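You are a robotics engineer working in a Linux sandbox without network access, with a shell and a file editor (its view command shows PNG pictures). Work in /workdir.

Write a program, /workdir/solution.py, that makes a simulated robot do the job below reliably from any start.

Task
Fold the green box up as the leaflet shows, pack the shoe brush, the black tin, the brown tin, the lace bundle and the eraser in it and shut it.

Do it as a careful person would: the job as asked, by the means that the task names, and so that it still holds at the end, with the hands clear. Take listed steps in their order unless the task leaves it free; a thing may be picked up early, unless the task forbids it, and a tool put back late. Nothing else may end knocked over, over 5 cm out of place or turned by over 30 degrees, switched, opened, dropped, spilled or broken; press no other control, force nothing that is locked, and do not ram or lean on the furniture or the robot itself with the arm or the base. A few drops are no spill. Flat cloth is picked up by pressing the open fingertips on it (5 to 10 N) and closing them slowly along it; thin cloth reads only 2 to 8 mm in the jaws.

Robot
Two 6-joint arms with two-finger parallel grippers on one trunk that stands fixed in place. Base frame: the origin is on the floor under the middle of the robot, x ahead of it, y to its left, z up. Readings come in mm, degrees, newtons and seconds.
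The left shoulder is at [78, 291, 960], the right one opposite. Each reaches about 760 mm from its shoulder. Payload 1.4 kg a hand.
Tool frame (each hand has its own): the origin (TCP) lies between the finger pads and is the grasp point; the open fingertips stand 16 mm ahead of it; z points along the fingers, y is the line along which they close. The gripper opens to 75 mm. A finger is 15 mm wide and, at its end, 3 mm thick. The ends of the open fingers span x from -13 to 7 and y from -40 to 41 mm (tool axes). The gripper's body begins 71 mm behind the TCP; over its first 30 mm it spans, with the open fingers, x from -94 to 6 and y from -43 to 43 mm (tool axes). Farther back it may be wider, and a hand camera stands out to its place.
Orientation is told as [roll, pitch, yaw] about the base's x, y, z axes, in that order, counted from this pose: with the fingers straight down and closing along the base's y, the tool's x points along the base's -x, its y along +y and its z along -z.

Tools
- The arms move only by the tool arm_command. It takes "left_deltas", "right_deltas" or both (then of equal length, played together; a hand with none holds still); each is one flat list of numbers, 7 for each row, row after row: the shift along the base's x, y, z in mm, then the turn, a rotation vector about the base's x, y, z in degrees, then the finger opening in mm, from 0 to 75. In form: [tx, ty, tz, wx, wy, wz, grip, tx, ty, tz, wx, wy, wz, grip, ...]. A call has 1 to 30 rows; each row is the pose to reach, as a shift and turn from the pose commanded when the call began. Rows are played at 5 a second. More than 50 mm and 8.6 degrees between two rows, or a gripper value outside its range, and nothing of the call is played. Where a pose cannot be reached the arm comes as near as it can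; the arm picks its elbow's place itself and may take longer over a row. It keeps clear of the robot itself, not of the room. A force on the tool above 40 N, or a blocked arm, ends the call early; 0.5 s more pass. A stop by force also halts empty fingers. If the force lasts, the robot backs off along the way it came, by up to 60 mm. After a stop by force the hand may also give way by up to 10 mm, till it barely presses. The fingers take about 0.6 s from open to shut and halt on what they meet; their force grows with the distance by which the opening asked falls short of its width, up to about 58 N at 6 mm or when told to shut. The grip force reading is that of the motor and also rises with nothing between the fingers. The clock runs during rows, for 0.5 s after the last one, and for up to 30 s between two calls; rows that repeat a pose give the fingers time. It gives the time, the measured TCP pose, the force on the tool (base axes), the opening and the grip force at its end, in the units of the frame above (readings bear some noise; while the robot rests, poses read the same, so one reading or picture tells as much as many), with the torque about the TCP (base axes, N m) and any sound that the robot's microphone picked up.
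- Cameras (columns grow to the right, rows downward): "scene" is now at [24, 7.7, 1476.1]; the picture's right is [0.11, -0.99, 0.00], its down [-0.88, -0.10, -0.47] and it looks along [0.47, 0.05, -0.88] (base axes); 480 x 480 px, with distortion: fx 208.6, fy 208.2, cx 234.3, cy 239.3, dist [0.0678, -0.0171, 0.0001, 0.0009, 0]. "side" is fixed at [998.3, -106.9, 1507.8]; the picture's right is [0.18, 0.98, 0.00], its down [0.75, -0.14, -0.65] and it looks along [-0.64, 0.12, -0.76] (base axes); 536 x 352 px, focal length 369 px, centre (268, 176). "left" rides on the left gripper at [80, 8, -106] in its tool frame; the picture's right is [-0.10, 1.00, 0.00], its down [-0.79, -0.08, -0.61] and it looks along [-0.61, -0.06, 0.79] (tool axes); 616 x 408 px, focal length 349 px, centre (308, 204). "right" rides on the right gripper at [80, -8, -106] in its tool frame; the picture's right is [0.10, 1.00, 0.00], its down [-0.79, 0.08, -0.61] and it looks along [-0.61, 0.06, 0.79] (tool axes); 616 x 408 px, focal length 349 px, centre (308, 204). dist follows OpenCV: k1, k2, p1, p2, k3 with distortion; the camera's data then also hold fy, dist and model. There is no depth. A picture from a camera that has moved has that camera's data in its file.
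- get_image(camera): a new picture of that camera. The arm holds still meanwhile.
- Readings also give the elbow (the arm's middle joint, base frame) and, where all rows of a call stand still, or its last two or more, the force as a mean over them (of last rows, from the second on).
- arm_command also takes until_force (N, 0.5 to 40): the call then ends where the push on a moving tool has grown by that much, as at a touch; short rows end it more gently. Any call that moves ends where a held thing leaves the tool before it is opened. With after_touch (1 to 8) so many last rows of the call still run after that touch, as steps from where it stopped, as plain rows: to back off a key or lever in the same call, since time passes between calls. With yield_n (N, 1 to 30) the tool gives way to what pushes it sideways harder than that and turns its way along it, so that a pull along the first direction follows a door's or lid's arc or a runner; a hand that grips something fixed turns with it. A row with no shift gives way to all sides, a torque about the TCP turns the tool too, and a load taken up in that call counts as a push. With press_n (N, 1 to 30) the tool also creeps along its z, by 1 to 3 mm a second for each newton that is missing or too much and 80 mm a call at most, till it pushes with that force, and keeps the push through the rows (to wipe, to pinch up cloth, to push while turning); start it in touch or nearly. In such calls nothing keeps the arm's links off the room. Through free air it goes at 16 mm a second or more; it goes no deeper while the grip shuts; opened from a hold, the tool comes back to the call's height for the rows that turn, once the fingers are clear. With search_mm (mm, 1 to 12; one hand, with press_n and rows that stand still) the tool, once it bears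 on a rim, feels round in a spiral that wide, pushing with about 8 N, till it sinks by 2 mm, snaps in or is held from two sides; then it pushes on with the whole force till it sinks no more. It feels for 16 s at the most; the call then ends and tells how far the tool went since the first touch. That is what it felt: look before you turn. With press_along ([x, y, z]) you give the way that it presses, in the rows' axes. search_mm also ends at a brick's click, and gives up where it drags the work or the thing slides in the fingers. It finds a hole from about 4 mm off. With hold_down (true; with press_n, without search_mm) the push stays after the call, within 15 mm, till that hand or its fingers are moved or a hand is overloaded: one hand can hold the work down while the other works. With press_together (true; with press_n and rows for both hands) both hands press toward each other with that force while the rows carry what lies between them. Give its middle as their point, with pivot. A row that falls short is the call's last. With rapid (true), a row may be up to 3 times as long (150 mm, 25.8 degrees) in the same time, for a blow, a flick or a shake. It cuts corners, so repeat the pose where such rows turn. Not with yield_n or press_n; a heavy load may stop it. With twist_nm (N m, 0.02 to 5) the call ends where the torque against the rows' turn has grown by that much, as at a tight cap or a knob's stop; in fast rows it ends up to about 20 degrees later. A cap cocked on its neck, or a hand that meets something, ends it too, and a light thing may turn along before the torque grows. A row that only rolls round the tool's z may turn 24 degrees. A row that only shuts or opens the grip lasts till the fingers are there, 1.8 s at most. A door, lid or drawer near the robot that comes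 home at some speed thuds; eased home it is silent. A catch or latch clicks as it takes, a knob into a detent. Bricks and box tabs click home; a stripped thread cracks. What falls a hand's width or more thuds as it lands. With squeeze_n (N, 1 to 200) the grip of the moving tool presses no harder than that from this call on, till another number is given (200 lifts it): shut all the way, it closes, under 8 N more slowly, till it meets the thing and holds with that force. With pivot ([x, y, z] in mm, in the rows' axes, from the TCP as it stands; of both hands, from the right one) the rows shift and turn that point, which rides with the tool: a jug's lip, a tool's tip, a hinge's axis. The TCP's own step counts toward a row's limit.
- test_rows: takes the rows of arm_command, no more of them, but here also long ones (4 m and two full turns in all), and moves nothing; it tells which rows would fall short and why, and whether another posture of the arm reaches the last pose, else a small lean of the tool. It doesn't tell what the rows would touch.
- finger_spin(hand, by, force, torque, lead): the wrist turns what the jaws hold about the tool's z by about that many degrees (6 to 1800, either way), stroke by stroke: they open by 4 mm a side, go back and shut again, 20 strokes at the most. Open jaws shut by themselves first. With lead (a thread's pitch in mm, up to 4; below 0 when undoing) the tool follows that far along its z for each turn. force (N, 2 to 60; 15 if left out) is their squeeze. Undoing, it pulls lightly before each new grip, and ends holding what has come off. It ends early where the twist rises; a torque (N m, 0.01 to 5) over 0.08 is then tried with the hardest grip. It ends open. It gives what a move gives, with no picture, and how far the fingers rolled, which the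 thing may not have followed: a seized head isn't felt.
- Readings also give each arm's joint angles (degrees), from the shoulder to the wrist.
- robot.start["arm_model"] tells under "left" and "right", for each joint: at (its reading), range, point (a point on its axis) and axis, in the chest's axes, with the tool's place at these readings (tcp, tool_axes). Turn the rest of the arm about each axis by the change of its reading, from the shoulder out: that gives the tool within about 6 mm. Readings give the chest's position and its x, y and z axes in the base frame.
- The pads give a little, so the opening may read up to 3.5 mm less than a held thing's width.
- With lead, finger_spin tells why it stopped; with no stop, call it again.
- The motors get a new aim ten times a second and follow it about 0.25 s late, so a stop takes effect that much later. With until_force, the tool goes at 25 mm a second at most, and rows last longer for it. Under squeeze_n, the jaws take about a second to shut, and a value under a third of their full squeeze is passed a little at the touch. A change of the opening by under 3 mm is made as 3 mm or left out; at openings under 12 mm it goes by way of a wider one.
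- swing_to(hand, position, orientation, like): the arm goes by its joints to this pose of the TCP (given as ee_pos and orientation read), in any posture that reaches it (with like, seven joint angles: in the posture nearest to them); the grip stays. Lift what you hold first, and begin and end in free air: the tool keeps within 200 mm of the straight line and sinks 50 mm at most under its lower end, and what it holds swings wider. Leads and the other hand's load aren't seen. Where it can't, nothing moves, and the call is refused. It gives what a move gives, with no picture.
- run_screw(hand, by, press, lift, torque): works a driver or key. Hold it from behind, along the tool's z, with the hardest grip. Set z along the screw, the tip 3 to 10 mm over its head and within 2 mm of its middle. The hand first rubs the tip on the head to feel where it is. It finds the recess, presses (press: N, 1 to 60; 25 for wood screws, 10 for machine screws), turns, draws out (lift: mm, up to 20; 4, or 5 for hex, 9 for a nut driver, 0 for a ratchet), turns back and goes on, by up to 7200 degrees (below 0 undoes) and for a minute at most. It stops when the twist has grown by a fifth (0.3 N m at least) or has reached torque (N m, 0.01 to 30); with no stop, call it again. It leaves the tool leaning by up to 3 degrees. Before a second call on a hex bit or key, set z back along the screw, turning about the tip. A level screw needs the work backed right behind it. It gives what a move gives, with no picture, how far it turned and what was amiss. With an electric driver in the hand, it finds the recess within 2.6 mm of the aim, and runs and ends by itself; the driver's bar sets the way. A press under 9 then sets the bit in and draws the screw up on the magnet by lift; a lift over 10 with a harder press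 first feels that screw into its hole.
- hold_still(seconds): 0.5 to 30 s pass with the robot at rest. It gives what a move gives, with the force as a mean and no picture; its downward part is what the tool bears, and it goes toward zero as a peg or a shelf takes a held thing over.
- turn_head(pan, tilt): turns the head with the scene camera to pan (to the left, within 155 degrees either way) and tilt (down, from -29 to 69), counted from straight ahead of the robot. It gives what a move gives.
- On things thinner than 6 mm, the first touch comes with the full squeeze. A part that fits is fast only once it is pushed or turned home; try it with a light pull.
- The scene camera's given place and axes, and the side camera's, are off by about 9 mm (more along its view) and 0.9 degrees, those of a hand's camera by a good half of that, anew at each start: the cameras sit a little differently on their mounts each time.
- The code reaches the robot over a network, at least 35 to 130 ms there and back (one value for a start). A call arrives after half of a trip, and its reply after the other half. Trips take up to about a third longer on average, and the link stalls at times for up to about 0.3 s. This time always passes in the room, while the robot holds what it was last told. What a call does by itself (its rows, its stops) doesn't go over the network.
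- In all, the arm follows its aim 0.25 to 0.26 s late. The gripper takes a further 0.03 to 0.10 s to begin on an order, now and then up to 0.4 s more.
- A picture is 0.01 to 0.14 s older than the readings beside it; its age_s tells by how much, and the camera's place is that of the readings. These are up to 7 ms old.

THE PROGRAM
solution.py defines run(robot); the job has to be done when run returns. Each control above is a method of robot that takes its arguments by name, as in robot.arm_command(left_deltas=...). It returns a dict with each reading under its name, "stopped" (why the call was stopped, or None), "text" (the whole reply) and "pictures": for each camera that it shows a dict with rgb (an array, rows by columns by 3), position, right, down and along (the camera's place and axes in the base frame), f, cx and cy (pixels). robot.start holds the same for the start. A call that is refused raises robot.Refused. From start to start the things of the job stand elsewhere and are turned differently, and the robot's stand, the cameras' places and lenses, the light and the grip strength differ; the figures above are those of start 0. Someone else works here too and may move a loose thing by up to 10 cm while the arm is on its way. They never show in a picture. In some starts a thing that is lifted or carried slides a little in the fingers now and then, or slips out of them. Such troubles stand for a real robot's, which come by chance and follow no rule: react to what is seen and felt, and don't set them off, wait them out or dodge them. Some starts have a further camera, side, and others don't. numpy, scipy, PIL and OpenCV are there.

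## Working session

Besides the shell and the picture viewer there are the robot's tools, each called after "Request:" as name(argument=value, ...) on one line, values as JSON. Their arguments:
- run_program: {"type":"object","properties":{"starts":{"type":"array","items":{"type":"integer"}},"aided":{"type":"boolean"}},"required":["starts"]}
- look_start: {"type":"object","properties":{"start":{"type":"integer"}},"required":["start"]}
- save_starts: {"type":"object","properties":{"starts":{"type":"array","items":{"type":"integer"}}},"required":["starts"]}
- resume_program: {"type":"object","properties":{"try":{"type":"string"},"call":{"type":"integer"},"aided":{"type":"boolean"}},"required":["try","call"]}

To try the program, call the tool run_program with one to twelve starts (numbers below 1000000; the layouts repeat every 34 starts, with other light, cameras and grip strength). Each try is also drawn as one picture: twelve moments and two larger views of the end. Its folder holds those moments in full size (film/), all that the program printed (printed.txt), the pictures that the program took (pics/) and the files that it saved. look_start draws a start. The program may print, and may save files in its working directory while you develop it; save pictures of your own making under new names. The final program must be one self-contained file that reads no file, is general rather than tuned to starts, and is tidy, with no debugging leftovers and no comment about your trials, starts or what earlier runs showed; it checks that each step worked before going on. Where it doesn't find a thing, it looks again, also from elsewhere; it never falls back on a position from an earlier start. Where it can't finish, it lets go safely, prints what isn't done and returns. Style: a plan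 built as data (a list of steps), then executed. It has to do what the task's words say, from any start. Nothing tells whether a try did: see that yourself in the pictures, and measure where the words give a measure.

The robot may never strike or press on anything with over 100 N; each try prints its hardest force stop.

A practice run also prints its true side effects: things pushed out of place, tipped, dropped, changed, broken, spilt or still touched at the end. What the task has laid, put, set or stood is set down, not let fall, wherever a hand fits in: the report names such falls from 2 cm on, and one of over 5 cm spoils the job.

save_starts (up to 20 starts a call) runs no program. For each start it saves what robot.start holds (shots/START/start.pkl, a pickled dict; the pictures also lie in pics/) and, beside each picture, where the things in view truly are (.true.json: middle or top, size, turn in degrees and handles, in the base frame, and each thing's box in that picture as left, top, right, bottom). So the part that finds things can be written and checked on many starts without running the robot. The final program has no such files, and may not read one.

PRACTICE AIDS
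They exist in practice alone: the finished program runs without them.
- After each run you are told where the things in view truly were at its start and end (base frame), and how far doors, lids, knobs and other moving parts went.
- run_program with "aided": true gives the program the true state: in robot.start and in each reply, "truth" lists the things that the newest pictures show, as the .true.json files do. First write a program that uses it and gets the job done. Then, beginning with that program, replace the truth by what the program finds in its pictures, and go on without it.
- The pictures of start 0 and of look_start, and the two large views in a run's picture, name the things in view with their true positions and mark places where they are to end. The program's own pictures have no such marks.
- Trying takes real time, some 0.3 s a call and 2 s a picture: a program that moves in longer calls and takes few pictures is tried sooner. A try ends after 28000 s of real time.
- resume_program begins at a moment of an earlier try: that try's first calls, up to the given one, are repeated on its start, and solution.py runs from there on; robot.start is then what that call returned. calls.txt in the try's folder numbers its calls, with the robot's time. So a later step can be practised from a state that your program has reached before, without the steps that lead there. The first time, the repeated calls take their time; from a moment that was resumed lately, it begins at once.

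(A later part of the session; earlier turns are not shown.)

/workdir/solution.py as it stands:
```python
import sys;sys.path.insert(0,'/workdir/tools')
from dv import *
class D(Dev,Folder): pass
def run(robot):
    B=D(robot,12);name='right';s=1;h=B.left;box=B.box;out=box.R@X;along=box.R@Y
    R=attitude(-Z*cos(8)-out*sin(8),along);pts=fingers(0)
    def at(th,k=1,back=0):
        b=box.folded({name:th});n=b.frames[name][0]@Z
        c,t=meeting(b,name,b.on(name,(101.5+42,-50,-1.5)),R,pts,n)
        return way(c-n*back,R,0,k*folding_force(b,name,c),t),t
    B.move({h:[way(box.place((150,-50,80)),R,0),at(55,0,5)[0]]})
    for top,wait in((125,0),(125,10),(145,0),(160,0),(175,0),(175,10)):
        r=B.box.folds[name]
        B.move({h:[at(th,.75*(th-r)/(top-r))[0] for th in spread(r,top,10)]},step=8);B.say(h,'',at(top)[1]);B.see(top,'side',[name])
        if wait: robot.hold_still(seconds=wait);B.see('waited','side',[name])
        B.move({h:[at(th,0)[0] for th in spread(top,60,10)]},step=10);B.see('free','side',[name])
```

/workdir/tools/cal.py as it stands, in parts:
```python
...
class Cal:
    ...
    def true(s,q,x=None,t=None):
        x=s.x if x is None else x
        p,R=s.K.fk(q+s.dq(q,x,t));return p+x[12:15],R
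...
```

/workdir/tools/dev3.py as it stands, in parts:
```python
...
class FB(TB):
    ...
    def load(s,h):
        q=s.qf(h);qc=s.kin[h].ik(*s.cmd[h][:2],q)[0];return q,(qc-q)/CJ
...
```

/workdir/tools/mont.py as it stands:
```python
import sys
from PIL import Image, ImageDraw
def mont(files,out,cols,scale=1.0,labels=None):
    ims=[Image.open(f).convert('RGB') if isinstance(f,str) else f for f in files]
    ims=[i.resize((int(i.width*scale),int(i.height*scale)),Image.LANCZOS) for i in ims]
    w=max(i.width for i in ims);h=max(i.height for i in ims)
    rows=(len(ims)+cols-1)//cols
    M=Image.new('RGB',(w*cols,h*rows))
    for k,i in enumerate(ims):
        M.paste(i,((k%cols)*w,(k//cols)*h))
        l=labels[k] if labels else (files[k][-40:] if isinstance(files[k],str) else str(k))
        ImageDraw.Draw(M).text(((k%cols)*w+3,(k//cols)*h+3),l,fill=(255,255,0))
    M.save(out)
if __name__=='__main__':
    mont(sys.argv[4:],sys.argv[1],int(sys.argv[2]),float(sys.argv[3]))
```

```bash
cd /workdir; cat src/f_folding.py tools/dv.py; cat runs/021_start12/solution.py
```

```text
# ---------------------------------------------------------------- folding with two hands

SPRING_BACK = 15.0    # degrees by which a crease springs back
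STIFF = .00135        # the moment that folds a crease, per mm of its length


def rim():
    """Points along the edges of one finger whose pad lies at y = 0."""
    edges = [[(6.5, 2.3, 16), (6.5, 6, -2), (6.5, 13, -25), (6.5, 25, -52)], [(6.5, 0, 16), (6.5, 0, -52)],
             [(-6, 2.3, 16), (-64, 6, -42), (-94, 25, -52)], [(-6, 0, 16), (-64, 0, -42), (-94, 0, -52)]]
    return np.concatenate([np.linspace(a, b, int(norm(np.subtract(b, a)) / 1.5)) for e in edges for a, b in zip(e, e[1:])])


RIM = rim()


def fingers(grip):
    return np.r_[RIM + grip / 2 * Y, (RIM + grip / 2 * Y) * [1, -1, 1]]


def lowest(R, points):
    """The middle of those points of the tool that would touch a table first."""
    height = points @ R[2]
    return points[height < height.min() + .3].mean(0)


def crease(box, name):
    """A point on a panel's crease, the axis about which it folds, and the moment that folds it."""
    _, out, distance, outline = PANELS[name]
    axis = np.cross(out, Z)
    return box.on(name, out * distance), box.frames[name][0] @ axis, STIFF * np.ptp(outline @ axis)


def folding_force(box, name, point):
    """The least force at a point that folds a crease."""
    origin, axis, moment = crease(box, name)
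    sweep = np.cross(axis, point - origin)
    return 1000 * moment * sweep / dot(sweep, sweep)


def within(box, name, points):
    """Which points lie in a panel's card."""
    R, t = box.frames[name]
    local, outline = (points - t) @ R, PANELS[name][3]
    return ((local >= outline.min(0) - CARD / 2 * Z) & (local <= outline.max(0) + CARD / 2 * Z)).all(-1)


def meeting(box, name, p, R, points, heading):
    """The fingertip comes toward p along a heading: where it first touches the panel, and with which of its points."""
    reach = (points - points[points[:, 2] > 15.9].mean(0)) @ R.T
    stops = p + np.arange(-45, 20, .4)[:, None] * heading
    hits = within(box, name, stops[:, None] + reach)
    first = hits.any(1).argmax()
    if not hits[first].any():
        raise Trouble(f"the fingers would miss the {name}")
    return stops[first] + reach[hits[first]].mean(0), points[hits[first]].mean(0)


class Move:
    """One way to do a stroke: waypoints for a hand, the box at each of them, and the panels that it may touch."""

    def __init__(self, ways, boxes, touches, **details):
        self.ways, self.boxes, self.touches = ways, boxes, touches
        self.__dict__.update(details)


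class Folder:
    """Chooses which hand works and how the other one holds the box down, and brings both there."""

    def postures(self, hand, ways):
        p, R, grip, wrench = (np.array(part) for part in zip(*ways))
        a = hand.solve(p, R)
        return a, hand.aim(a, hand.torques(a, wrench)), grip

    def rate(self, hand, move):
        """How much room a move leaves, in mm, and the balls that it sweeps."""
        a, aim, grip = self.postures(hand, move.ways)
        room = min(hand.room(a).min(), hand.room(aim).min())
        if room < 1 or abs(np.diff(a, axis=0)).max() > 100:
            return -99, None
        balls, aimed = hand.balls(a, grip), hand.balls(aim, grip) - hand.errors[6:9]
        free = min(gaps(balls, self.furniture).min() - 5, gaps(aimed, [BEAM]).min() + 5, 3 * room)
        for b, box in zip(balls, move.boxes):
            free = min(free, gaps(b, box.blocks() + [TABLETOP])[~FINGERS].min() + 5,
                       gaps(b, box.blocks(move.touches))[FINGERS].min() + 12)
        return free, np.r_[balls, aimed]

    def holds(self, hand, spots, force, boxes):
        """The ways to press on one of these spots with shut fingers: room, balls and waypoints of each."""
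        turns = [leaning(lean, toward, roll) for lean in (0, 15, 28, 40) for toward in range(0, 360, 30 if lean else 360)
                 for roll in range(0, 360, 30)]
        shut = fingers(0)
        R = np.array(turns * len(spots))
        tips = np.array([lowest(t, shut) for t in turns] * len(spots))
        spot = np.repeat(spots, len(turns), 0)
        a = hand.solve(spot - apply(R, tips), R)
        keep = hand.room(a) > 3
        a, R, tips, spot = a[keep], R[keep], tips[keep], spot[keep]
        aim = hand.aim(a, hand.torques(a, np.c_[np.tile(force, (len(a), 1)), np.cross(apply(R, tips) / 1000, force)]))
        balls, aimed = hand.balls(a, 0.), hand.balls(aim, 0.) - hand.errors[6:9]
        raised = [b for box in boxes for b in box.blocks() if b[0][2] > TABLE + 4] + [BEAM]
        free = np.min([gaps(balls, self.furniture).min(-1) - 5, gaps(aimed, [BEAM]).min(-1) + 5, 3 * hand.room(a),
                       3 * hand.room(aim), gaps(balls, raised).min(-1) + 5, gaps(balls, [TABLETOP])[:, ~FINGERS].min(-1),
                       3 * hand.room(hand.solve(spot + 30 * Z - apply(R, tips), R))], 0)
        keep = free > 3
        return free[keep], balls[keep], list(zip(spot[keep], R[keep], tips[keep])), a[keep]

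    def choose(self, moves, spots=None, force=None):
        """The best hand and move, and with spots the other hand's hold."""
        rated = [(*self.rate(hand, move), hand, move) for move in moves for hand in self.hands]
        best, known = (3, None), {}
        for free, swept, hand, move in sorted(rated, key=lambda r: -min(r[0], 30) + getattr(r[3], "cost", 0))[:16]:
            score, hold = min(free, 30), None
            cost = getattr(move, "cost", 0)
            if score - cost <= best[0] or free < 3:
                continue
            if spots is not None:
                other = self.other(hand)
                if other not in known:
                    known[other] = self.holds(other, spots, force, move.boxes[::3] + move.boxes[-1:])
                room, balls, holds, a = known[other]
                if not len(room):
                    continue
                apart = np.concatenate([between(part, swept[::2]) for part in np.array_split(balls, len(balls) // 200 + 1)])
                scores = np.minimum(np.minimum(room, apart - 10), score) - .01 * abs(a - other.target).max(1)
                score, hold = scores.max(), holds[scores.argmax()]
            if score - cost > best[0]:
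                best = score - cost, hand, move, hold
        if best[1] is None:
            raise Trouble("the hands find no room to work")
        print("   plan", round(best[0], 1), best[1].name, getattr(best[2], "note", ""))
        return best[1:]

    def park(self, hand):
        side = 1 if hand is self.left else -1
        self.travel(hand, np.array([side * 15, -100, 95, 85, 0, 0.]), hand.grip, self.box.blocks())

    def reach(self, hand, waypoint):
        """Go through free air to a waypoint; the other hand makes way where it has to."""
        goal = hand.solve(*waypoint[:2])
        try:
            self.travel(hand, goal, waypoint[2], self.box.blocks())
        except Trouble:
            if self.other(hand).wrench.any():
                raise
            self.park(self.other(hand))
            self.travel(hand, goal, waypoint[2], self.box.blocks())

    def begin(self, moves, spots=None, force=None):
        """Choose a move, bring its hand to the first waypoint and press the box down with the other hand."""
        hand, move, hold = self.choose(moves, spots, force)
        self.reach(hand, move.ways[0])
        if hold:
            other, (spot, R, tip) = self.other(hand), hold
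            self.travel(other, other.solve(*way(spot + 30 * Z, R, 0, tip=tip)[:2]), 0, self.box.blocks())
            self.move({other: [way(spot + 5 * Z, R, 0, tip=tip)]}, step=12)
            self.move({other: [way(spot, R, 0, -3 * Z, tip), way(spot, R, 0, force, tip)]}, step=3)
            self.hold = other, hold
        return hand, move

    def unhold(self):
        hand, (spot, R, tip) = self.hold
        self.move({hand: [way(spot, R, 0, tip=tip), way(spot + 30 * Z, R, 0, tip=tip)]}, step=12)
"""development shell: loads src/*, adds truth helpers and resume state"""
import sys,os,glob,pickle
sys.path.insert(0,'/workdir/tools')
for _f in sorted(glob.glob('/workdir/src/*.py')): exec(compile(open(_f).read(),_f,'exec'),globals())
np.set_printoptions(precision=1,suppress=True,linewidth=200)
TN={'left side':'left','right side':'right','front wall':'front','wall top':'top','inner wall':'inner','back wall':'back','left lid wing':'left wing','right lid wing':'right wing','lid tuck':'tuck','tuck flap':'tuck','tuck':'tuck'}
def oldcal(body,n):
    cal=pickle.load(open(f'/workdir/cal{n}.pkl','rb'))
    for h in body.hands:
        c=cal[h.name];sg=np.sign(dot(h.chain(h.angles(c.K.tcp,c.K.R))[3],c.K.ax))
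        h.errors=np.r_[c.x[:6]*sg,c.x[12:15],c.x[6:12],c.x[15:]];h.let_be()
def key(r): return np.r_[r['left_ee_pos'],r['right_ee_pos'],r['time_s']]
class Dev(Body):
    def __init__(s,robot,n=None):
        s.robot=robot;s.reply=robot.start;s.n=0
        if robot.start['time_s']>.01:
            F=glob.glob('/workdir/states/n_*.pkl');e=[abs(np.array(os.path.basename(f)[2:-4].split('_'),float)-key(s.reply)).sum() for f in F]
            s.__dict__.update(pickle.load(open(F[int(np.argmin(e))],'rb')));print('resumed',round(min(e),1))
            for h in s.hands: h.note(robot.start)
        else:
            Body.__init__(s,robot);oldcal(s,n);s.box=Box(0,0,45);s.truth(robot.start)
            if n==12: s.furniture.append(slab((677,77,740),(410,372,740),(810,160,1003)))
    def save(s):
        d={k:v for k,v in s.__dict__.items() if k not in('robot','reply','n')}
        pickle.dump(d,open('/workdir/states/n_'+'_'.join(f'{x:.1f}' for x in key(s.reply))+'.pkl','wb'))
    def play(s,*a,**k):
        try: Body.play(s,*a,**k)
        finally:
            odd=[l for l in s.reply['text'].split('\n') if not l.startswith(('time_s','left_','right_','chest','head','left joints','right joints'))]
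            if odd: print('   !!',odd)
            s.save()
    def truth(s,r):
        t=r['truth'];t=t['things'] if isinstance(t,dict) else t;s.T={x['name']:x for x in t};b=s.box;f={}
        for n,x in s.T.items():
            if n.startswith('green box ') and 'now' in x: f[TN.get(n[10:],n[10:])]=x['now']
        g=s.T.get('green box');s.tilt=g and (g.get('tilt'),g['centre'][2])
        s.box=Box(*g['centre'][:2],g['yaw'] if abs(wrap(g['yaw']-b.yaw))<100 else g['yaw']+180,{**b.folds,**f}) if g else b.folded(f);s.seen=f
    def see(s,tag='',cam='side',show=None):
        r=s.robot.get_image(camera=cam);s.truth(r);s.n+=1;b=s.box
        pickle.dump(dict(pic=r['pictures'][cam],cam=cam,tag=tag,truth=s.T,hands=s.hands,box=b,furniture=s.furniture),open(f'p{s.n:03d}.pkl','wb'));s.save()
        print(f'#{s.n}',tag,b.x,b.y,b.yaw,s.tilt,' '.join(f"{n}={v:.1f}" for n,v in s.seen.items() if (n in show if show else abs(v)>.5)))
    def say(s,h,tag='',tip=TIP):
        p,R=h.pose(h.target);a=h.actual();pm,Rm=h.pose(a);A=s.box.R
        t=(h.command-h.read-h.friction*h.heading)/SOFTNESS;Jf=np.array([h.torques(a,np.r_[e,np.cross(Rm@tip/1000,e)]) for e in np.eye(3)]).T;w=np.array([1,1,1,4,4,4.])
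        F=np.linalg.lstsq(Jf*w[:,None],t*w,rcond=None)[0]
        print(tag,h.name[0],'at',(pm+Rm@tip-s.box.origin)@A,'err',(pm+Rm@tip-p-R@tip)@A,'rot',rotvec(Rm@R.T)@A,'push',F@A,'g',h.opening,end=' ')
def slab(o,a,b,t=6):
    o,a,b=(np.array(v,float) for v in(o,a,b));e1=unit(a-o);v=b-o-e1*dot(b-o,e1);e2=unit(v)
    return (a+o+v)/2,np.stack([e1,e2,np.cross(e1,e2)],1),np.array([norm(a-o)/2,norm(v)/2,t])
import sys;sys.path.insert(0,'/workdir/tools')
from dv import *
class D(Dev,Folder): pass
def side_move(box,name,v,flip,slant,lean=8):
    s=PANELS[name][1][0];out=box.R@(s*X);along=box.R@Y;g=50
    R=rot(slant*out)@attitude(-Z*cos(lean)-out*sin(lean),flip*along)
    side=np.sign(dot(R[:,1],out));pad=(RIM+g/2*Y)*[1,side,1];tip=lowest(R,pad)*[1,0,1]+[0,side*g/2,0]
    ways=[];boxes=[]
    def add(b,p,F=(0,0,0),t=tip): ways.append(way(p,R,g,F,t));boxes.append(b)
    edge=lambda b:b.on(name,(s*154.4,v,-1.5))
    add(box,edge(box)+9*out+35*Z);add(box,edge(box)+9*out+8*Z);add(box,edge(box)+7*out,-3*Z);add(box,edge(box),-10*out-3*Z)
    for th,k in((0,0),(8,.55),(16,1),(26,1),(36,1),(44,1),(36,.45),(29,0)):
        b=box.folded({name:th});add(b,edge(b),-10*b.frames[name][0]@(s*X)+k*folding_force(b,name,edge(b)))
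    add(b,edge(b));add(b,edge(b)+12*out);n1=len(ways)
    for th in(15,30,40,50,60,70,80,90,97,105):
        b=box.folded({name:th});c,t=meeting(b,name,edge(b)-Z*min(14,edge(b)[2]-TABLE-2),R,pad,-out)
        F=folding_force(b,name,c)-np.interp(th,[30,70],[5,0])*b.frames[name][0]@(s*X)
        if th==15: add(b,edge(box.folded({name:29}))+12*out-14*Z)
        else: add(b,c,F*(th>30),t)
    add(b,c+15*out,t=t);add(b,c+25*out+40*Z,t=t)
    return Move(ways,boxes,[name,'base',name+' front ear',name+' back ear'],n1=n1,cost=abs(slant)*.2+abs(v)*.02,note=(v,flip,slant),tip=tip)
def run(robot):
    B=D(robot,12);name='right';s=1
    B.see()
    moves=[side_move(B.box,name,v,f,sl) for v in(-50,0,50) for f in(1,-1) for sl in(0,20,-20)]
    h,m=B.begin(moves,B.box.place([(-s*u,v,3) for u in(0,30) for v in(-40,40)]),-16*Z+3*s*B.box.R@X)
    B.say(B.other(h));B.see('held')
    B.move({h:m.ways[1:4]},step=8);B.say(h,'in',m.tip);B.see('',h.name,[name])
    for i in range(4,len(m.ways)):
        B.move({h:[m.ways[i]]},step=4);B.say(h,i,m.tip);B.see(m.boxes[i].folds[name],h.name,[name])
        if i==9 and B.box.folds[name]<20: return
    B.see();robot.hold_still(seconds=5);B.see()
```

```bash
cd /workdir; ls v runs shots/12 shots/12/pics start0/pics; cat tools/cal.py tools/flat.py tools/tmpl.py tools/sh.py tools/fake.py
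```

```text
runs:
003_start0
004_start0
005_start0
005_start12
006_start0
006_start12
007_start12
008_start12
009_start12
010_start12
011_start12
012_start12
013_start12
014_start12
015_start12
016_start12
017_start12
018_start12
019_start12
020_start12
021_start12
022_start12

shots/12:
pics
start.pkl

shots/12/pics:
000_left.json
000_left.png
000_left.true.json
000_right.json
000_right.png
000_right.true.json
000_scene.json
000_scene.png
000_scene.true.json
000_side.json
000_side.png
000_side.true.json

start0/pics:
000_left.json
000_left.png
000_right.json
000_right.png
000_scene.json
000_scene.png
000_side.json
000_side.png

v:
a.png
b.png
tmpl.npy
import numpy as np,cv2
from kin import *
from scipy.optimize import least_squares
M=lambda c:np.stack([c['right'],c['down'],c['along']],1)
def rvm(w): return Rot.from_rotvec(w,degrees=True).as_matrix()
def torque(K,q):
    p,R,P,A,F=K.chain(q)
    ms=[(1.5,1,(P[1]+P[2])/2),(1.0,2,(P[2]+P[3])/2),(.5,3,P[4]),(.4,4,P[5]),(.7,5,p+R@[-40,0,-100])]
    return np.array([sum(np.cross((c-P[j])/1000,[0,0,-9.8*m])@A[j] for m,k,c in ms if k>=j) for j in range(6)])
from scipy.ndimage import map_coordinates
RIM=np.array([(6.5,6,-2),(6.5,2.6,14.8),(6.5,1.8,16),(6.5,.2,16),(-5.5,0,16),(-24,0,-2.5)])
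def tips(ims,cp,cR,c0,dbg=None):
    out=[]
    P=lambda X:(lambda d:d[...,:2]/d[...,2:]*c0['f']+[c0['cx']-.5,c0['cy']-.5])((X-cp)@cR)
    f=[cv2.GaussianBlur(np.sqrt(i[90:260].astype(np.float32)),(0,0),.8) for i in ims]
    gx=np.array([cv2.Sobel(i,-1,1,0) for i in f]).sum(3);gy=np.array([cv2.Sobel(i,-1,0,1) for i in f]).sum(3)
    for sg in(-1,1):
        q=P((RIM+[0,37.5,0])*[1,sg,1])-[0,90];pts=[];ns=[]
        for a,b in zip(q[:-1],q[1:]):
            L=np.linalg.norm(b-a);n=np.array([a[1]-b[1],b[0]-a[0]])/L*sg;k=int(min(L,14))
            for t in(np.arange(k)+.5)/k: pts.append(a+(b-a)*t);ns.append(n)
        pts=np.array(pts);ns=np.array(ns)
        def score(D):
            u=D[:,None]+pts;at=lambda g:map_coordinates(g,[u[...,1],u[...,0]],order=1)
            return np.mean([np.clip(at(a)*ns[:,0]+at(b)*ns[:,1],-30,45) for a,b in zip(gx,gy)],0).mean(1)
        best=np.zeros(2)
        for r,st in((32,1),(1.2,.15)):
            D=best+np.stack(np.meshgrid(*[np.arange(-r,r+.01,st)]*2),-1).reshape(-1,2);sc=score(D);best=D[sc.argmax()]
        if dbg is not None: dbg.append((pts+best+[0,90],sc.max()))
        out.append(P(np.array([6.5,sg*38.5,16]))+best)
    return np.array(out)
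FLEX=np.array([0,.05,.02,.3,.3,0]);LASH=np.array([0,0,0,.15,.15,.3])
class Cal:
    def __init__(s,K): s.K=K;s.x=np.zeros(27)
    def dq(s,q,x,t=None):
        t=torque(s.K,q) if t is None else t
        return x[:6]+(FLEX+x[15:21])*t+(LASH+x[21:27])*np.tanh(t*10)
    def true(s,q,x=None,t=None):
        x=s.x if x is None else x
        p,R=s.K.fk(q+s.dq(q,x,t));return p+x[12:15],R
    def read(s,p,R,q):
        qt,e=s.K.ik(p-s.x[12:15],R,q+s.dq(q,s.x));q=qt-s.dq(qt-s.x[:6],s.x)
        return (*s.K.fk(q),q,e)
    def cam(s,pt,Rt,x=None):
        x=s.x if x is None else x
        return pt+Rt@(s.cp+x[6:9]),Rt@rvm(x[9:12])@s.cR
    def fit(s,D,ims,c0):
        K=s.K;Q=[K.ik(p,R,q)[0] for h,q,p,R,c,F in D];T=[torque(K,q) for q in Q]
        s.cp=np.mean([R.T@(c['position']-p) for h,q,p,R,c,F in D],0);s.cR=Rot.from_matrix([R.T@M(c) for h,q,p,R,c,F in D]).mean().as_matrix()
        tc=-s.cR.T@s.cp;s.dbg=[];tp=tips(ims,s.cp,s.cR,c0,s.dbg)
        def res(x,raw=False):
            out=[]
            for d,q,t in zip(D,Q,T):
                cp,cR=s.cam(*s.true(q,x,t),x);k=d[5]['cam']
                out.append(np.r_[cp+cR@tc-k['position']-M(k)@tc,rv(cR@M(k).T)*3])
            cp,cR=s.cam(np.zeros(3),np.eye(3),x);d=(np.array([[6.5,-38.5,16],[6.5,38.5,16]])-cp)@cR
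            e=(d[:,:2]/d[:,2:]*c0['f']+[c0['cx']-.5,c0['cy']-.5]-tp).ravel()
            if raw: return np.array(out),e
            return np.r_[np.ravel(out)/.8,e/.5,x[:6]/3,x[6:9]/4,x[9:12]/.5,x[12:15]/12,x[15:21]/[.01,.04,.04,.2,.2,.01],x[21:27]/.15]
        s.x=least_squares(res,s.x,loss='soft_l1',f_scale=2).x;return res(s.x,True)
import numpy as np,cv2
from geo import proj
from scipy.spatial.transform import Rotation as Rot
from scipy.ndimage import map_coordinates
from scipy.optimize import least_squares
half=[(0,-203.3),(40,-203.3),(41,-206.3),(72,-206.3),(73,-203.3),(95.5,-203.3),(98.3,-151.5),(101.5,-145),(104.5,-148),(143,-148),(152.3,-129),(152.3,-88),(154.4,-88),(154.4,88),(152.3,88),(152.3,129),(143,148),(104.5,148),(97,150),(106,152.5),(113,157),(124,169),(132,181.5),(141.7,200),(141.7,293.5),(97,310.5),(97,317.5),(92,317.5),(80,362),(0,362)]
def samples(step=4):
    P=[];N=[];I=[]
    for sg in(1,-1):
        for k,(a,b) in enumerate(zip(half[:-1],half[1:])):
            a=np.array(a,float)*[sg,1];b=np.array(b,float)*[sg,1];L=np.linalg.norm(b-a)
            if L<12: continue
            n=np.array([b[1]-a[1],a[0]-b[0]])/L*sg
            for t in np.arange(4,L-3,step): P.append(a+(b-a)*t/L);N.append(n);I.append(k)
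    return np.array(P),np.array(N),np.array(I)
CP=np.array([(s*101.5,v) for s in(1,-1) for v in range(-78,80,6)]+[(s*97,v) for s in(1,-1) for v in range(160,305,6)]+[(u,v) for v in(91.5,144.5,317.5) for u in range(-85,86,6)]+[(u,-91.5) for u in range(-30,31,6)],float)
CN=np.array([(1,0) if abs(p[0])>90 else (0,1) for p in CP],float)
def moved(c,x,ctr):
    R=Rot.from_rotvec(x[3:]/300).as_matrix();c=dict(c)
    c['position']=R@(c['position']-ctr)+ctr+x[:3]
    for k in('right','down','along'): c[k]=R@c[k]
    return c
def fit(c,ctr,yaw,rngs=(25,15,10,6,4,3,3),coarse=True,z=743.):
    a=np.radians(yaw);A=np.array([[np.cos(a),-np.sin(a)],[np.sin(a),np.cos(a)]])
    P,N,I=samples();W=lambda p:np.concatenate([p@A.T+ctr[:2],np.full(p.shape[:-1]+(1,),z)],-1)
    f=c['rgb'].astype(np.float32)+4;g=np.log(f[...,1]/f[...,0]);lum=np.log(f[...,1])
    ctr3=np.array([ctr[0],ctr[1],z]);sm=cv2.blur(f,(3,3))
    wood=((np.log(sm[...,0]/sm[...,2])>0.25)&(sm[...,0]>70)&(sm[...,0]>sm[...,1])).astype(float)
    grn=((np.log(sm[...,1]/sm[...,0])>0.2)&(sm[...,1]>40)&(sm[...,1]>sm[...,2])).astype(float)
    lim=np.array(g.shape[::-1])-2
    at=lambda im,q:map_coordinates(im,[q[...,1],q[...,0]],order=1)
    x=np.zeros(6)
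    if coarse:
        U,V=np.meshgrid(np.arange(-230,230,2.),np.arange(-280,440,2.));G=W(np.stack([U,V],-1))
        m=at(grn-wood,proj(c,G))*((G-c['position'])@c['along']>30)
        T=np.zeros(U.shape,np.float32);poly=np.array(half+[(-u,v) for u,v in half[::-1]])
        cv2.fillPoly(T,[np.int32((poly+[230,280])/2)],1);T=(2*T-1)[30:-30,30:-30]
        s=cv2.matchTemplate(m.astype(np.float32),T,cv2.TM_CCORR);j,i=np.unravel_index(s.argmax(),s.shape)
        x[:2]=-A@np.array([i-30,j-30])*2
    for rng in rngs:
        cc=moved(c,x,ctr3);t=np.linspace(-rng-3,rng+3,int(4*rng+13))
        q=proj(cc,W(P[:,None]+N[:,None]*t[:,None]))
        ok=((W(P)-cc['position'])@cc['along']>30)
        ins=((q>1)&(q<lim)).all(2)
        v=at(g,q);d=(v[:,:-12]-v[:,12:])*(at(wood,q)[:,12:]>.5)*(at(grn,q)[:,:-12]>.5)*ins[:,12:]*ins[:,:-12]
        d=cv2.blur(d,(7,1))*(d>0)
        k=d.argmax(1);i=np.arange(len(P));ok&=d[i,k]>0.2
        seg=v[i[:,None],k[:,None]+np.arange(13)];fr=np.clip((seg-seg[:,-1:])/(seg[:,:1]-seg[:,-1:]+1e-9),0,1).sum(1)-.5
        te=t[k]+fr*(t[1]-t[0])
        PP,NN,TE,II=P[ok],N[ok],te[ok],I[ok]
        if rng<=6:
            t=np.linspace(-8,8,33);T=np.stack([-CN[:,1],CN[:,0]],1)
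            q=proj(cc,W(CP[:,None,None]+CN[:,None,None]*t[:,None,None]+T[:,None,None]*np.arange(-3,4.)[:,None]))
            o=(at(grn,q).min((1,2))>.9)&((W(CP)-cc['position'])@cc['along']>30)
            v=cv2.GaussianBlur(at(lum,q).mean(2),(9,1),2.5,sigmaY=.01);d=(v[:,:-16]+v[:,16:])/2-v[:,8:-8];k=d[:,1:-1].argmax(1)+1;i=np.arange(len(CP))
            o&=d[i,k]>.03;tc=t[8+k]+.25*(d[i,k+1]-d[i,k-1])/np.maximum(2*d[i,k]-d[i,k+1]-d[i,k-1],1e-3)
            PP,NN,TE,II=np.r_[PP,CP[o]],np.r_[NN,CN[o]],np.r_[TE,tc[o]],np.r_[II,100+np.round(abs(CP[o]*CN[o]).sum(1))]
        if len(PP)<30: return None
        e=proj(cc,W(PP+NN*TE[:,None]));T=np.stack([-NN[:,1],NN[:,0]],1)
        tt=(proj(cc,W(PP+T))-proj(cc,W(PP)));n=np.stack([tt[:,1],-tt[:,0]],1);n/=np.linalg.norm(n,axis=1)[:,None]
        r=least_squares(lambda x:np.r_[((proj(moved(c,x,ctr3),W(PP))-e)*n).sum(1),x/30],x,loss='soft_l1',f_scale=rng/6);x=r.x
    return dict(cam=moved(c,x,ctr3),n=len(PP),med=np.median(abs(r.fun[:-6])),x=x,P=W(PP),e=e,nn=n,te=TE,I=II,sd=np.sqrt(np.diag(np.linalg.inv(r.jac.T@r.jac)))*.5)
import sys;sys.path.insert(0,'/workdir/tools')
from geo import *
from scipy.spatial.transform import Rotation as Rot
from scipy.ndimage import map_coordinates
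from scipy.optimize import least_squares
half=[(0,-203),(40,-203),(41,-206),(71,-206),(72,-203),(98,-203),(98,-151),(101,-145),(104,-148),(143,-148),(153,-130),(153,-88),(154.5,-88),(154.5,88),(153,88),(153,130),(143,148),(104,148),(97,150),(115,160),(130,178),(142,205),(142,297),(97,311),(97,319),(93,319),(82,363),(0,363)]
def samples(half,step=5):
    P=[];N=[]
    for sg in(1,-1):
        for a,b in zip(half[:-1],half[1:]):
            a=np.array(a,float)*[sg,1];b=np.array(b,float)*[sg,1];L=np.linalg.norm(b-a)
            if L<12: continue
            n=np.array([b[1]-a[1],a[0]-b[0]])/L*sg
            for t in np.arange(4,L-3,step): P.append(a+(b-a)*t/L);N.append(n)
    return np.array(P),np.array(N)
def green(rgb):
    f=rgb.astype(np.float32)+4
    return np.log(f[...,1]/f[...,0])
def moved(c,x,ctr):
    R=Rot.from_rotvec(x[3:]/300).as_matrix();c=dict(c)
    c['position']=R@(c['position']-ctr)+ctr+x[:3]
    for k in('right','down','along'): c[k]=R@c[k]
    return c
def fit(c,ctr,yaw,half=half):
    a=np.radians(yaw);A=np.array([[np.cos(a),-np.sin(a)],[np.sin(a),np.cos(a)]])
    P,N=samples(half);W=lambda p:np.concatenate([p@A.T+ctr[:2],np.full(p.shape[:-1]+(1,),743.)],-1)
    g=green(c['rgb']);f=c['rgb'].astype(float);ctr3=np.array([ctr[0],ctr[1],743.])
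    wood=(np.log((f[...,0]+4)/(f[...,2]+4))>0.25)&(f[...,0]>70)
    x=np.zeros(6)
    for rng in(35,25,15,10,6,4,4):
        cc=moved(c,x,ctr3);t=np.linspace(-rng-3,rng+3,int(4*rng+13))
        q=proj(cc,W(P[:,None]+N[:,None]*t[:,None]))
        ok=((q>1)&(q<np.array(g.shape[::-1])-2)).all((1,2))&((W(P)-cc['position'])@cc['along']>30)
        v=map_coordinates(g,[q[...,1],q[...,0]],order=1);w=map_coordinates(wood.astype(float),[q[...,1],q[...,0]],order=1)
        d=v[:,:-12]-v[:,12:];d=d*(w[:,12:]>.5)
        k=d.argmax(1);i=np.arange(len(P));ok&=d[i,k]>0.3
        seg=v[i[:,None],k[:,None]+np.arange(13)];fr=np.clip((seg-seg[:,-1:])/(seg[:,:1]-seg[:,-1:]+1e-9),0,1).sum(1)-.5
        te=t[k]+fr*(t[1]-t[0])
        if ok.sum()<40: return None
        e=proj(cc,W(P+N*te[:,None]))[ok];T=np.stack([-N[:,1],N[:,0]],1)
        tt=(proj(cc,W(P+T))-proj(cc,W(P)))[ok];n=np.stack([tt[:,1],-tt[:,0]],1);n/=np.linalg.norm(n,axis=1)[:,None]
        r=least_squares(lambda x:np.r_[((proj(moved(c,x,ctr3),W(P[ok]))-e)*n).sum(1),x/30],x,loss='soft_l1',f_scale=rng/8);x=r.x
    return moved(c,x,ctr3),ok.sum(),np.median(abs(r.fun[:-6])),x
if __name__=='__main__':
    ur,vr=(-170,170),(-220,380);S=0;Wt=0
    for s in range(34):
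        b=[t for t in json.load(open(f'shots/{s}/pics/000_scene.true.json'))['things'] if t['name']=='green box'][0]
        for cam in('side','left'):
            r=fit(load(f'shots/{s}/pics/000_{cam}'),np.array(b['centre']),b['yaw'])
            if r is None or r[2]>0.7 or r[1]<90: continue
            c=r[0];im=rect(c,b['centre'],b['yaw'],ur,vr,3).astype(float)
            m=((im[...,1]>im[...,0]*1.2)&(im[...,1]>im[...,2]*1.05)&(im[...,1]>50))|((im[...,0]>im[...,2]*1.25)&(im[...,0]>60))
            m=cv2.morphologyEx(m.astype('u1'),cv2.MORPH_CLOSE,np.ones((15,15)));m=cv2.erode(m,np.ones((21,21)))
            m=cv2.blur(m.astype(float),(15,15))*(1 if cam=='side' else 6)
            S=S+im*m[...,None];Wt=Wt+m
    S=S+S[:,::-1];Wt=Wt+Wt[:,::-1]
    im=(S/(Wt[...,None]+1e-9)).astype('u1');np.save('v/tmpl.npy',im)
    G=im[...,1].astype(float)
    from scipy.signal import find_peaks
    p=G[:,400:620].mean(1);p=cv2.blur(p[:,None],(1,41))[:,0]-p
    print('v',[round(vr[1]-k/3,1) for k in find_peaks(p,1.5,distance=15)[0]])
    for a,b in((900,1350),(300,600)):
        p=G[a:b].mean(0);p=cv2.blur(p[:,None],(1,41))[:,0]-p
        print('u',[round(ur[0]+k/3,1) for k in find_peaks(p,1.5,distance=15)[0]])
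    g=green(im);m=(g>(np.median(g[1000:1200,400:600])+np.median(g[20:60,50:150]))/2).astype('u1')
    for cn in cv2.findContours(m,cv2.RETR_LIST,cv2.CHAIN_APPROX_NONE)[0]:
        if len(cn)>100:
            q=cv2.approxPolyDP(cn,1.6,True)[:,0];print([(round(float(ur[0]+x/3),1),round(float(vr[1]-y/3),1)) for x,y in q if x>510])
    Image.fromarray(im[:,480:]).rotate(90,expand=True).save('v/a.png')
import sys,pickle,glob;sys.path.insert(0,'/workdir/tools')
from mont import *
run=sorted(glob.glob('/workdir/runs/%s*'%sys.argv[1]))[0];cols=int(sys.argv[2]);sc=float(sys.argv[3]);L=[];T=[]
crop=None
for a in sys.argv[4:]:
    if a[0]=='c': crop=tuple(map(int,a[1:].split(','))) if a[1:] else None;continue
    r=pickle.load(open(run+'/p%03d.pkl'%int(a),'rb'));im=Image.fromarray(r['pic']['rgb'])
    if r['cam'] in('left','right'): im=im.rotate(180)
    im=im.point(lambda v:int(255*(v/255)**0.8))
    L.append(im.crop(crop) if crop else im);T.append(a+' '+str(r['tag']))
mont(L,'/workdir/v/a.png',cols,sc,T)
"""dry run of solution.py against an ideal robot: python3 tools/fake.py START"""
import sys,pickle,json,glob,os,time,numpy as np
from scipy.spatial.transform import Rotation as Rot
class Fake:
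    class Refused(Exception): pass
    def __init__(s,n):
        s.start=pickle.load(open(f'/workdir/shots/{n}/start.pkl','rb'));T={}
        for f in glob.glob(f'/workdir/shots/{n}/pics/*.true.json'):
            t=json.load(open(f));t=t['things'] if isinstance(t,dict) else t;T.update({x['name']:x for x in t})
        s.start['truth']=list(T.values());s.st=dict(s.start,text='',stopped=None);s.rows=0
    def arm_command(s,**k):
        s.st=dict(s.st)
        for h in('left','right'):
            if h+'_deltas' in k:
                d=np.array(k[h+'_deltas']).reshape(-1,7);assert len(d)<=30;s.rows+=len(d)
                assert np.linalg.norm(np.diff(np.r_[[[0,0,0]],d[:,:3]],axis=0),axis=1).max()<50
                s.st[h+'_ee_pos']=list(s.st[h+'_ee_pos']+d[-1,:3]);s.st[h+'_grip_width']=d[-1,6]
                s.st[h+'_orientation']=list((Rot.from_rotvec(d[-1,3:6],degrees=True)*Rot.from_euler('xyz',s.st[h+'_orientation'],degrees=True)).as_euler('xyz',degrees=True))
        s.st['time_s']=-1.;return s.st
    def get_image(s,camera): return dict(pictures={camera:s.start['pictures'][camera]},truth=s.start['truth'])
    def hold_still(s,seconds): return s.st
if __name__=='__main__':
    os.makedirs('/tmp/f',exist_ok=True);os.chdir('/tmp/f');g={'__name__':'sol'};exec(open('/workdir/solution.py').read(),g);g['Dev'].save=lambda s:0
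    r=Fake(int(sys.argv[1]));t=time.time();g['run'](r);print('rows',r.rows,'cpu',time.time()-t)
```

View /workdir/start0/pics/000_scene.png

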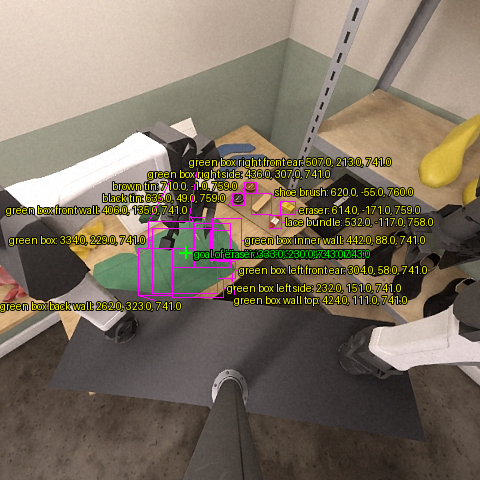

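View /workdir/start0/pics/000_side.png

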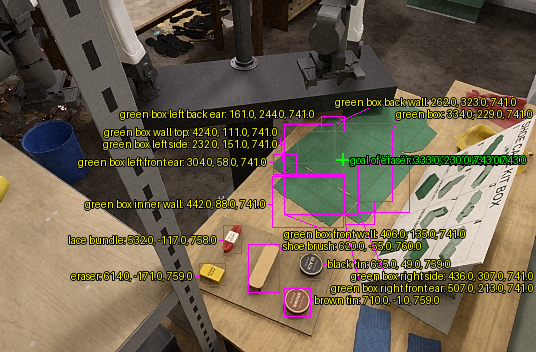

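```bash
cd /workdir; python3 -c "
import json
t=json.load(open('shots/12/pics/000_side.true.json'))
t=t['things'] if isinstance(t,dict) else t
for x in t: print(x)
"; ls runs/022_start12 runs/022_start12/film; cat runs/022_start12/solution.py; cat runs/022_start12/printed.txt | tail -30; cat runs/021_start12/printed.txt
```

```text
{'name': 'green box', 'centre': [339.0, 81.0, 741.0], 'size': [203.0, 183.0, 3.0], 'yaw': 39.0, 'tilt': 0, 'foot_top_z': [740.0, 743.0], 'box': [271, 133, 370, 220]}
{'name': 'shoe brush', 'centre': [586.0, -159.0, 760.0], 'size': [110.0, 34.0, 23.0], 'yaw': -49.0, 'tilt': 0, 'foot_top_z': [749.0, 772.0], 'box': [201, 236, 244, 274]}
{'name': 'green box inside', 'top': [338.0, 82.0, 743.0], 'size': [176.0, 146.0], 'yaw': 39.0}
{'name': 'black tin', 'centre': [628.0, -63.0, 759.0], 'size': [55.0, 55.0, 20.0], 'yaw': -49.0, 'tilt': 0, 'foot_top_z': [749.0, 769.0], 'box': [250, 262, 274, 287]}
{'name': 'brown tin', 'centre': [687.0, -131.0, 759.0], 'size': [55.0, 55.0, 20.0], 'yaw': -49.0, 'tilt': 0, 'foot_top_z': [749.0, 769.0], 'box': [217, 286, 242, 313]}
{'name': 'lace bundle', 'centre': [484.0, -194.0, 758.0], 'size': [74.0, 24.0, 17.0], 'yaw': -49.0, 'tilt': 0, 'foot_top_z': [749.0, 766.0], 'box': [200, 206, 226, 227]}
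{'name': 'eraser', 'centre': [548.0, -268.0, 759.0], 'size': [30.0, 50.0, 20.0], 'yaw': -49.0, 'tilt': 0, 'foot_top_z': [749.0, 769.0], 'box': [169, 227, 191, 251]}
{'name': 'green box left side', 'centre': [239.0, 0.0, 741.0], 'moves': 'turns', 'axis': [-0.63, 0.78, 0.0], 'pivot': [260.0, 17.0, 741.0], 'now': 0.0, 'shut_open': [90.0, 0.0], 'box': [261, 122, 320, 165]}
{'name': 'green box back wall', 'centre': [264.0, 173.0, 741.0], 'moves': 'turns', 'axis': [0.78, 0.63, 0.0], 'pivot': [281.0, 152.0, 741.0], 'now': -0.0, 'shut_open': [90.0, 0.0], 'box': [322, 125, 384, 182]}
{'name': 'green box left back ear', 'centre': [165.0, 92.0, 741.0], 'handles': [[159.0, 116.0, 741.0]], 'moves': 'turns', 'axis': [0.78, 0.63, 0.0], 'pivot': [183.0, 69.0, 741.0], 'now': 0.0, 'shut_open': [90.0, 0.0], 'box': [310, 115, 335, 133]}
{'name': 'green box left front ear', 'centre': [313.0, -91.0, 741.0], 'handles': [[335.0, -102.0, 741.0]], 'moves': 'turns', 'axis': [-0.78, -0.63, 0.0], 'pivot': [294.0, -69.0, 741.0], 'now': -0.0, 'shut_open': [90.0, 0.0], 'box': [246, 153, 271, 175]}
{'name': 'green box front wall', 'centre': [413.0, -11.0, 741.0], 'moves': 'turns', 'axis': [-0.78, -0.63, 0.0], 'pivot': [396.0, 10.0, 741.0], 'now': -0.0, 'shut_open': [90.0, 0.0], 'box': [255, 165, 318, 232]}
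{'name': 'green box right side', 'centre': [438.0, 161.0, 741.0], 'moves': 'turns', 'axis': [0.63, -0.78, 0.0], 'pivot': [418.0, 145.0, 741.0], 'now': 0.0, 'shut_open': [90.0, 0.0], 'box': [319, 183, 383, 235]}
{'name': 'green box right back ear', 'centre': [364.0, 253.0, 741.0], 'handles': [[347.0, 268.0, 741.0]], 'moves': 'turns', 'axis': [0.78, 0.63, 0.0], 'pivot': [383.0, 230.0, 741.0], 'now': 0.0, 'shut_open': [90.0, 0.0], 'box': [371, 173, 396, 196]}
{'name': 'green box lid', 'centre': [193.0, 261.0, 741.0], 'moves': 'turns', 'axis': [0.78, 0.63, 0.0], 'pivot': [248.0, 193.0, 741.0], 'now': 0.0, 'shut_open': [90.0, 0.0], 'box': [336, 113, 426, 171]}
{'name': 'green box wall top', 'centre': [432.0, -34.0, 741.0], 'moves': 'turns', 'axis': [-0.78, -0.63, 0.0], 'pivot': [429.0, -32.0, 741.0], 'now': -0.0, 'shut_open': [90.0, 0.0], 'box': [255, 176, 301, 232]}
runs/022_start12:
calls.txt
film
film.png
p001.pkl
p002.pkl
p003.pkl
p004.pkl
p005.pkl
p006.pkl
p007.pkl
p008.pkl
p009.pkl
p010.pkl
p011.pkl
p012.pkl
p013.pkl
p014.pkl
pics
printed.txt
solution.py

runs/022_start12/film:
00_0s.png
01_15s.png
02_20s.png
03_31s.png
04_37s.png
05_49s.png
06_54s.png
07_71s.png
08_77s.png
09_91s.png
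10_99s.png
11_114s.png
import sys;sys.path.insert(0,'/workdir/tools')
from dv import *
class D(Dev,Folder): pass
def run(robot):
    B=D(robot,12);name='right';s=1;h=B.left;box=B.box;out=box.R@X;along=box.R@Y
    R=attitude(-Z*cos(8)-out*sin(8),along);pts=fingers(0)
    def at(th,k=1,back=0):
        b=box.folded({name:th});n=b.frames[name][0]@Z
        c,t=meeting(b,name,b.on(name,(101.5+42,-50,-1.5)),R,pts,n)
        return way(c-n*back,R,0,k*folding_force(b,name,c),t),t
    B.move({h:[way(box.place((150,-50,80)),R,0),at(55,0,5)[0]]})
    for top,wait in((125,0),(125,10),(145,0),(160,0),(175,0),(175,10)):
        r=B.box.folds[name]
        B.move({h:[at(th,.75*(th-r)/(top-r))[0] for th in spread(r,top,10)]},step=8);B.say(h,'',at(top)[1]);B.see(top,'side',[name])
        if wait: robot.hold_still(seconds=wait);B.see('waited','side',[name])
        B.move({h:[at(th,0)[0] for th in spread(top,60,10)]},step=10);B.see('free','side',[name])
resumed 0.8
 l at [ 78.3 -48.9  34.3] err [ 0.8  1.1 -3.6] rot [0.2 0.1 0.4] push [-3.5  0.1 -1. ] g 0.0 #1 125 338.0 80.0 38.0 (0, 741.0) right=126.0
#2 free 338.0 80.0 38.0 (0, 741.0) right=66.4
 l at [ 77.  -46.5  35.2] err [-0.5  3.5 -2.6] rot [ 0.5  0.  -0.1] push [-3.5 -0.1 -1.3] g 0.0 #3 125 338.0 80.0 38.0 (0, 741.0) right=126.6
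#4 waited 338.0 80.0 38.0 (0, 741.0) right=126.9
#5 free 338.0 80.0 38.0 (0, 741.0) right=75.0
 l at [ 73.1 -48.5  29.5] err [6.9 1.5 1.5] rot [ 0.2 -1.   0.3] push [-3.5 -0.3 -4. ] g 0.0 #6 145 338.0 80.0 38.0 (0, 741.0) right=135.7
#7 free 338.0 80.0 38.0 (0, 741.0) right=77.6
 l at [ 70.6 -50.1  27.7] err [10.3 -0.1  9.9] rot [-0.4 -1.5  0.4] push [-3.  -0.4 -7.5] g 0.0 #8 160 338.0 80.0 38.0 (0, 741.0) right=140.2
#9 free 338.0 80.0 38.0 (0, 741.0) right=80.4
 l at [ 73.1 -49.6  24.4] err [13.3  0.4 17.9] rot [ 0.  -2.   0.3] push [ -2.4  -0.9 -11.2] g 0.0 #10 175 338.0 80.0 38.0 (0, 741.0) right=142.7
#11 free 338.0 80.0 38.0 (0, 741.0) right=82.6
 l at [ 71.  -49.3  24.7] err [11.2  0.7 18.2] rot [ 0.1 -1.5  0.6] push [ -2.1  -0.9 -11.4] g 0.0 #12 175 338.0 80.0 38.0 (0, 741.0) right=144.0
#13 waited 338.0 80.0 38.0 (0, 741.0) right=146.5
#14 free 338.0 80.0 38.0 (0, 741.0) right=87.3
#1  339.0 81.0 39.0 (0, 741.0) 
   plan 28.3 left (-50, 1, 0)
 r at [-28.8  44.1   8.9] err [-1.5 -1.4  2.7] rot [-0.3  0.1  0.1] push [  4.3   0.9 -18.1] g 0.0 #2 held 339.0 81.0 39.0 (0, 741.0) 
in l at [152.6 -50.2  -0.4] err [-1.8 -0.2 -0.4] rot [-0.3  1.   0.5] push [-9.5  0.3 -3. ] g 50.8 #3  339.0 81.0 39.0 (0, 741.0) right=0.0
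4 l at [152.5 -50.2   0.1] err [-1.9 -0.2  0.1] rot [-0.2  0.7  0.4] push [-9.6  0.2 -0.2] g 50.8 #4 0 339.0 81.0 39.0 (0, 741.0) right=0.0
5 l at [152.1 -50.4   7.5] err [-2.  -0.4  0.1] rot [-0.2  0.6  0.3] push [-9.8  0.3  0.9] g 50.8 #5 8 339.0 81.0 39.0 (0, 741.0) right=7.7
6 l at [150.7 -51.1  13.4] err [-2.1 -1.1 -1.3] rot [-0.2  0.5  0.2] push [-10.4   0.3   1.9] g 51.0 #6 16 338.0 80.0 39.0 (0, 741.0) right=13.8
7 l at [150.  -52.2  16.5] err [-1.1 -2.4 -6.8] rot [-0.7  0.4 -0.1] push [-10.8   0.7   2.2] g 51.0 #7 26 338.0 80.0 38.0 (0, 741.0) right=17.6
8 l at [149.1 -50.   19.9] err [  1.7  -2.7 -11.5] rot [-0.9  0.2 -0.1] push [-11.1   0.6   2.1] g 51.0 #8 36 338.0 80.0 38.0 (0, 741.0) right=21.7
9 l at [146.7 -50.3  24.7] err [  3.9  -2.9 -12.4] rot [-1.   0.2 -0.1] push [-10.9   0.5   0.9] g 51.0 #9 44 338.0 80.0 38.0 (0, 741.0) right=27.5
10 l at [149.1 -49.4  20.2] err [  1.6  -2.2 -11.2] rot [-0.4  0.  -0.3] push [-9.8  0.3 -0.2] g 50.8 #10 36 338.0 79.0 38.0 (0, 741.0) right=22.7
11 l at [152.1 -48.7  13.3] err [  0.7  -2.2 -12.6] rot [-0.1  0.2 -0.6] push [-9.2  0.3 -0.6] g 50.8 #11 29 338.0 79.0 38.0 (0, 741.0) right=14.5
12 l at [154.8 -45.8  18.8] err [ 3.4  0.6 -7. ] rot [ 0.1  0.1 -0.5] push [-0.6 -0.   2.5] g 49.9 #12 29 338.0 79.0 38.0 (0, 741.0) right=10.2
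13 l at [164.1 -44.9  25.2] err [ 0.8  1.3 -0.6] rot [0.3 0.2 0. ] push [-0.1 -0.2  0.2] g 49.9 #13 29 338.0 79.0 38.0 (0, 741.0) right=10.2
14 l at [164.  -43.9   9.2] err [ 0.6  2.4 -2.6] rot [0.3 0.3 0. ] push [-0.2 -0.1  0.9] g 49.9 #14 15 338.0 79.0 38.0 (0, 741.0) right=10.2
15 l at [154.7 -44.    9.7] err [ 5.9  2.4 -3.1] rot [ 0.2 -0.6  0.1] push [-1.  -0.2  1.3] g 50.2 #15 30 338.0 79.0 38.0 (0, 741.0) right=10.4
16 l at [150.2 -45.   20.8] err [6.5 1.6 0.3] rot [-0.  -0.9  0.4] push [-6.4 -0.3  1.3] g 50.5 #16 40 338.0 79.0 38.0 (0, 741.0) right=23.1
17 l at [148.5 -44.7  24.4] err [11.1  2.  -2.8] rot [ 0.  -1.6  0.4] push [-6.6 -0.4  2.5] g 50.5 #17 50 338.0 79.0 38.0 (0, 741.0) right=27.2
18 l at [143.1 -44.7  33. ] err [13.1  2.1  0.2] rot [-0.1 -2.2  0.2] push [-6.5 -0.4  1.8] g 50.5 #18 60 338.0 79.0 38.0 (0, 741.0) right=38.1
19 l at [137.5 -44.6  39.2] err [15.7  2.3  2.3] rot [ 0.2 -2.5  0.1] push [-6.5 -0.8  1.3] g 50.5 #19 70 338.0 79.0 38.0 (0, 741.0) right=47.1
20 l at [124.1 -44.9  46.6] err [11.2  2.2  7.1] rot [ 0.2 -2.7 -0.3] push [-6.4 -0.6 -1.3] g 50.5 #20 80 338.0 79.0 38.0 (0, 741.0) right=65.0
21 l at [ 95.1 -46.1  45.3] err [-10.7   1.1   4.8] rot [ 0.3  1.4 -0.3] push [-4.5  0.1 -1.8] g 50.5 #21 90 338.0 79.0 38.0 (0, 741.0) right=99.5
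22 l at [ 88.2 -46.2  43.9] err [-12.7   1.1   3.6] rot [ 0.4  1.8 -0.2] push [-4.1  0.1 -2.2] g 50.2 #22 97 338.0 79.0 38.0 (0, 741.0) right=108.9
23 l at [ 81.6 -46.   40.9] err [-14.    1.4   1.8] rot [ 0.5  2.2 -0.1] push [-3.9  0.2 -2.5] g 50.2 #23 105 338.0 79.0 38.0 (0, 741.0) right=118.4
24 l at [113.7 -45.8  40.6] err [3.1 1.4 1.4] rot [ 0.2 -0.3 -0.5] push [-0.5 -0.2 -0.5] g 50.2 #24 105 338.0 79.0 38.0 (0, 741.0) right=78.6
25 l at [121.7 -46.5  80.6] err [1.1 0.5 1.5] rot [ 0.3 -0.3  0. ] push [-0.2 -0.2 -0.6] g 49.9 #25 105 338.0 79.0 38.0 (0, 741.0) right=60.4
#26  338.0 79.0 38.0 (0, 741.0) right=60.4
#27  338.0 80.0 38.0 (0, 741.0) right=60.4
```

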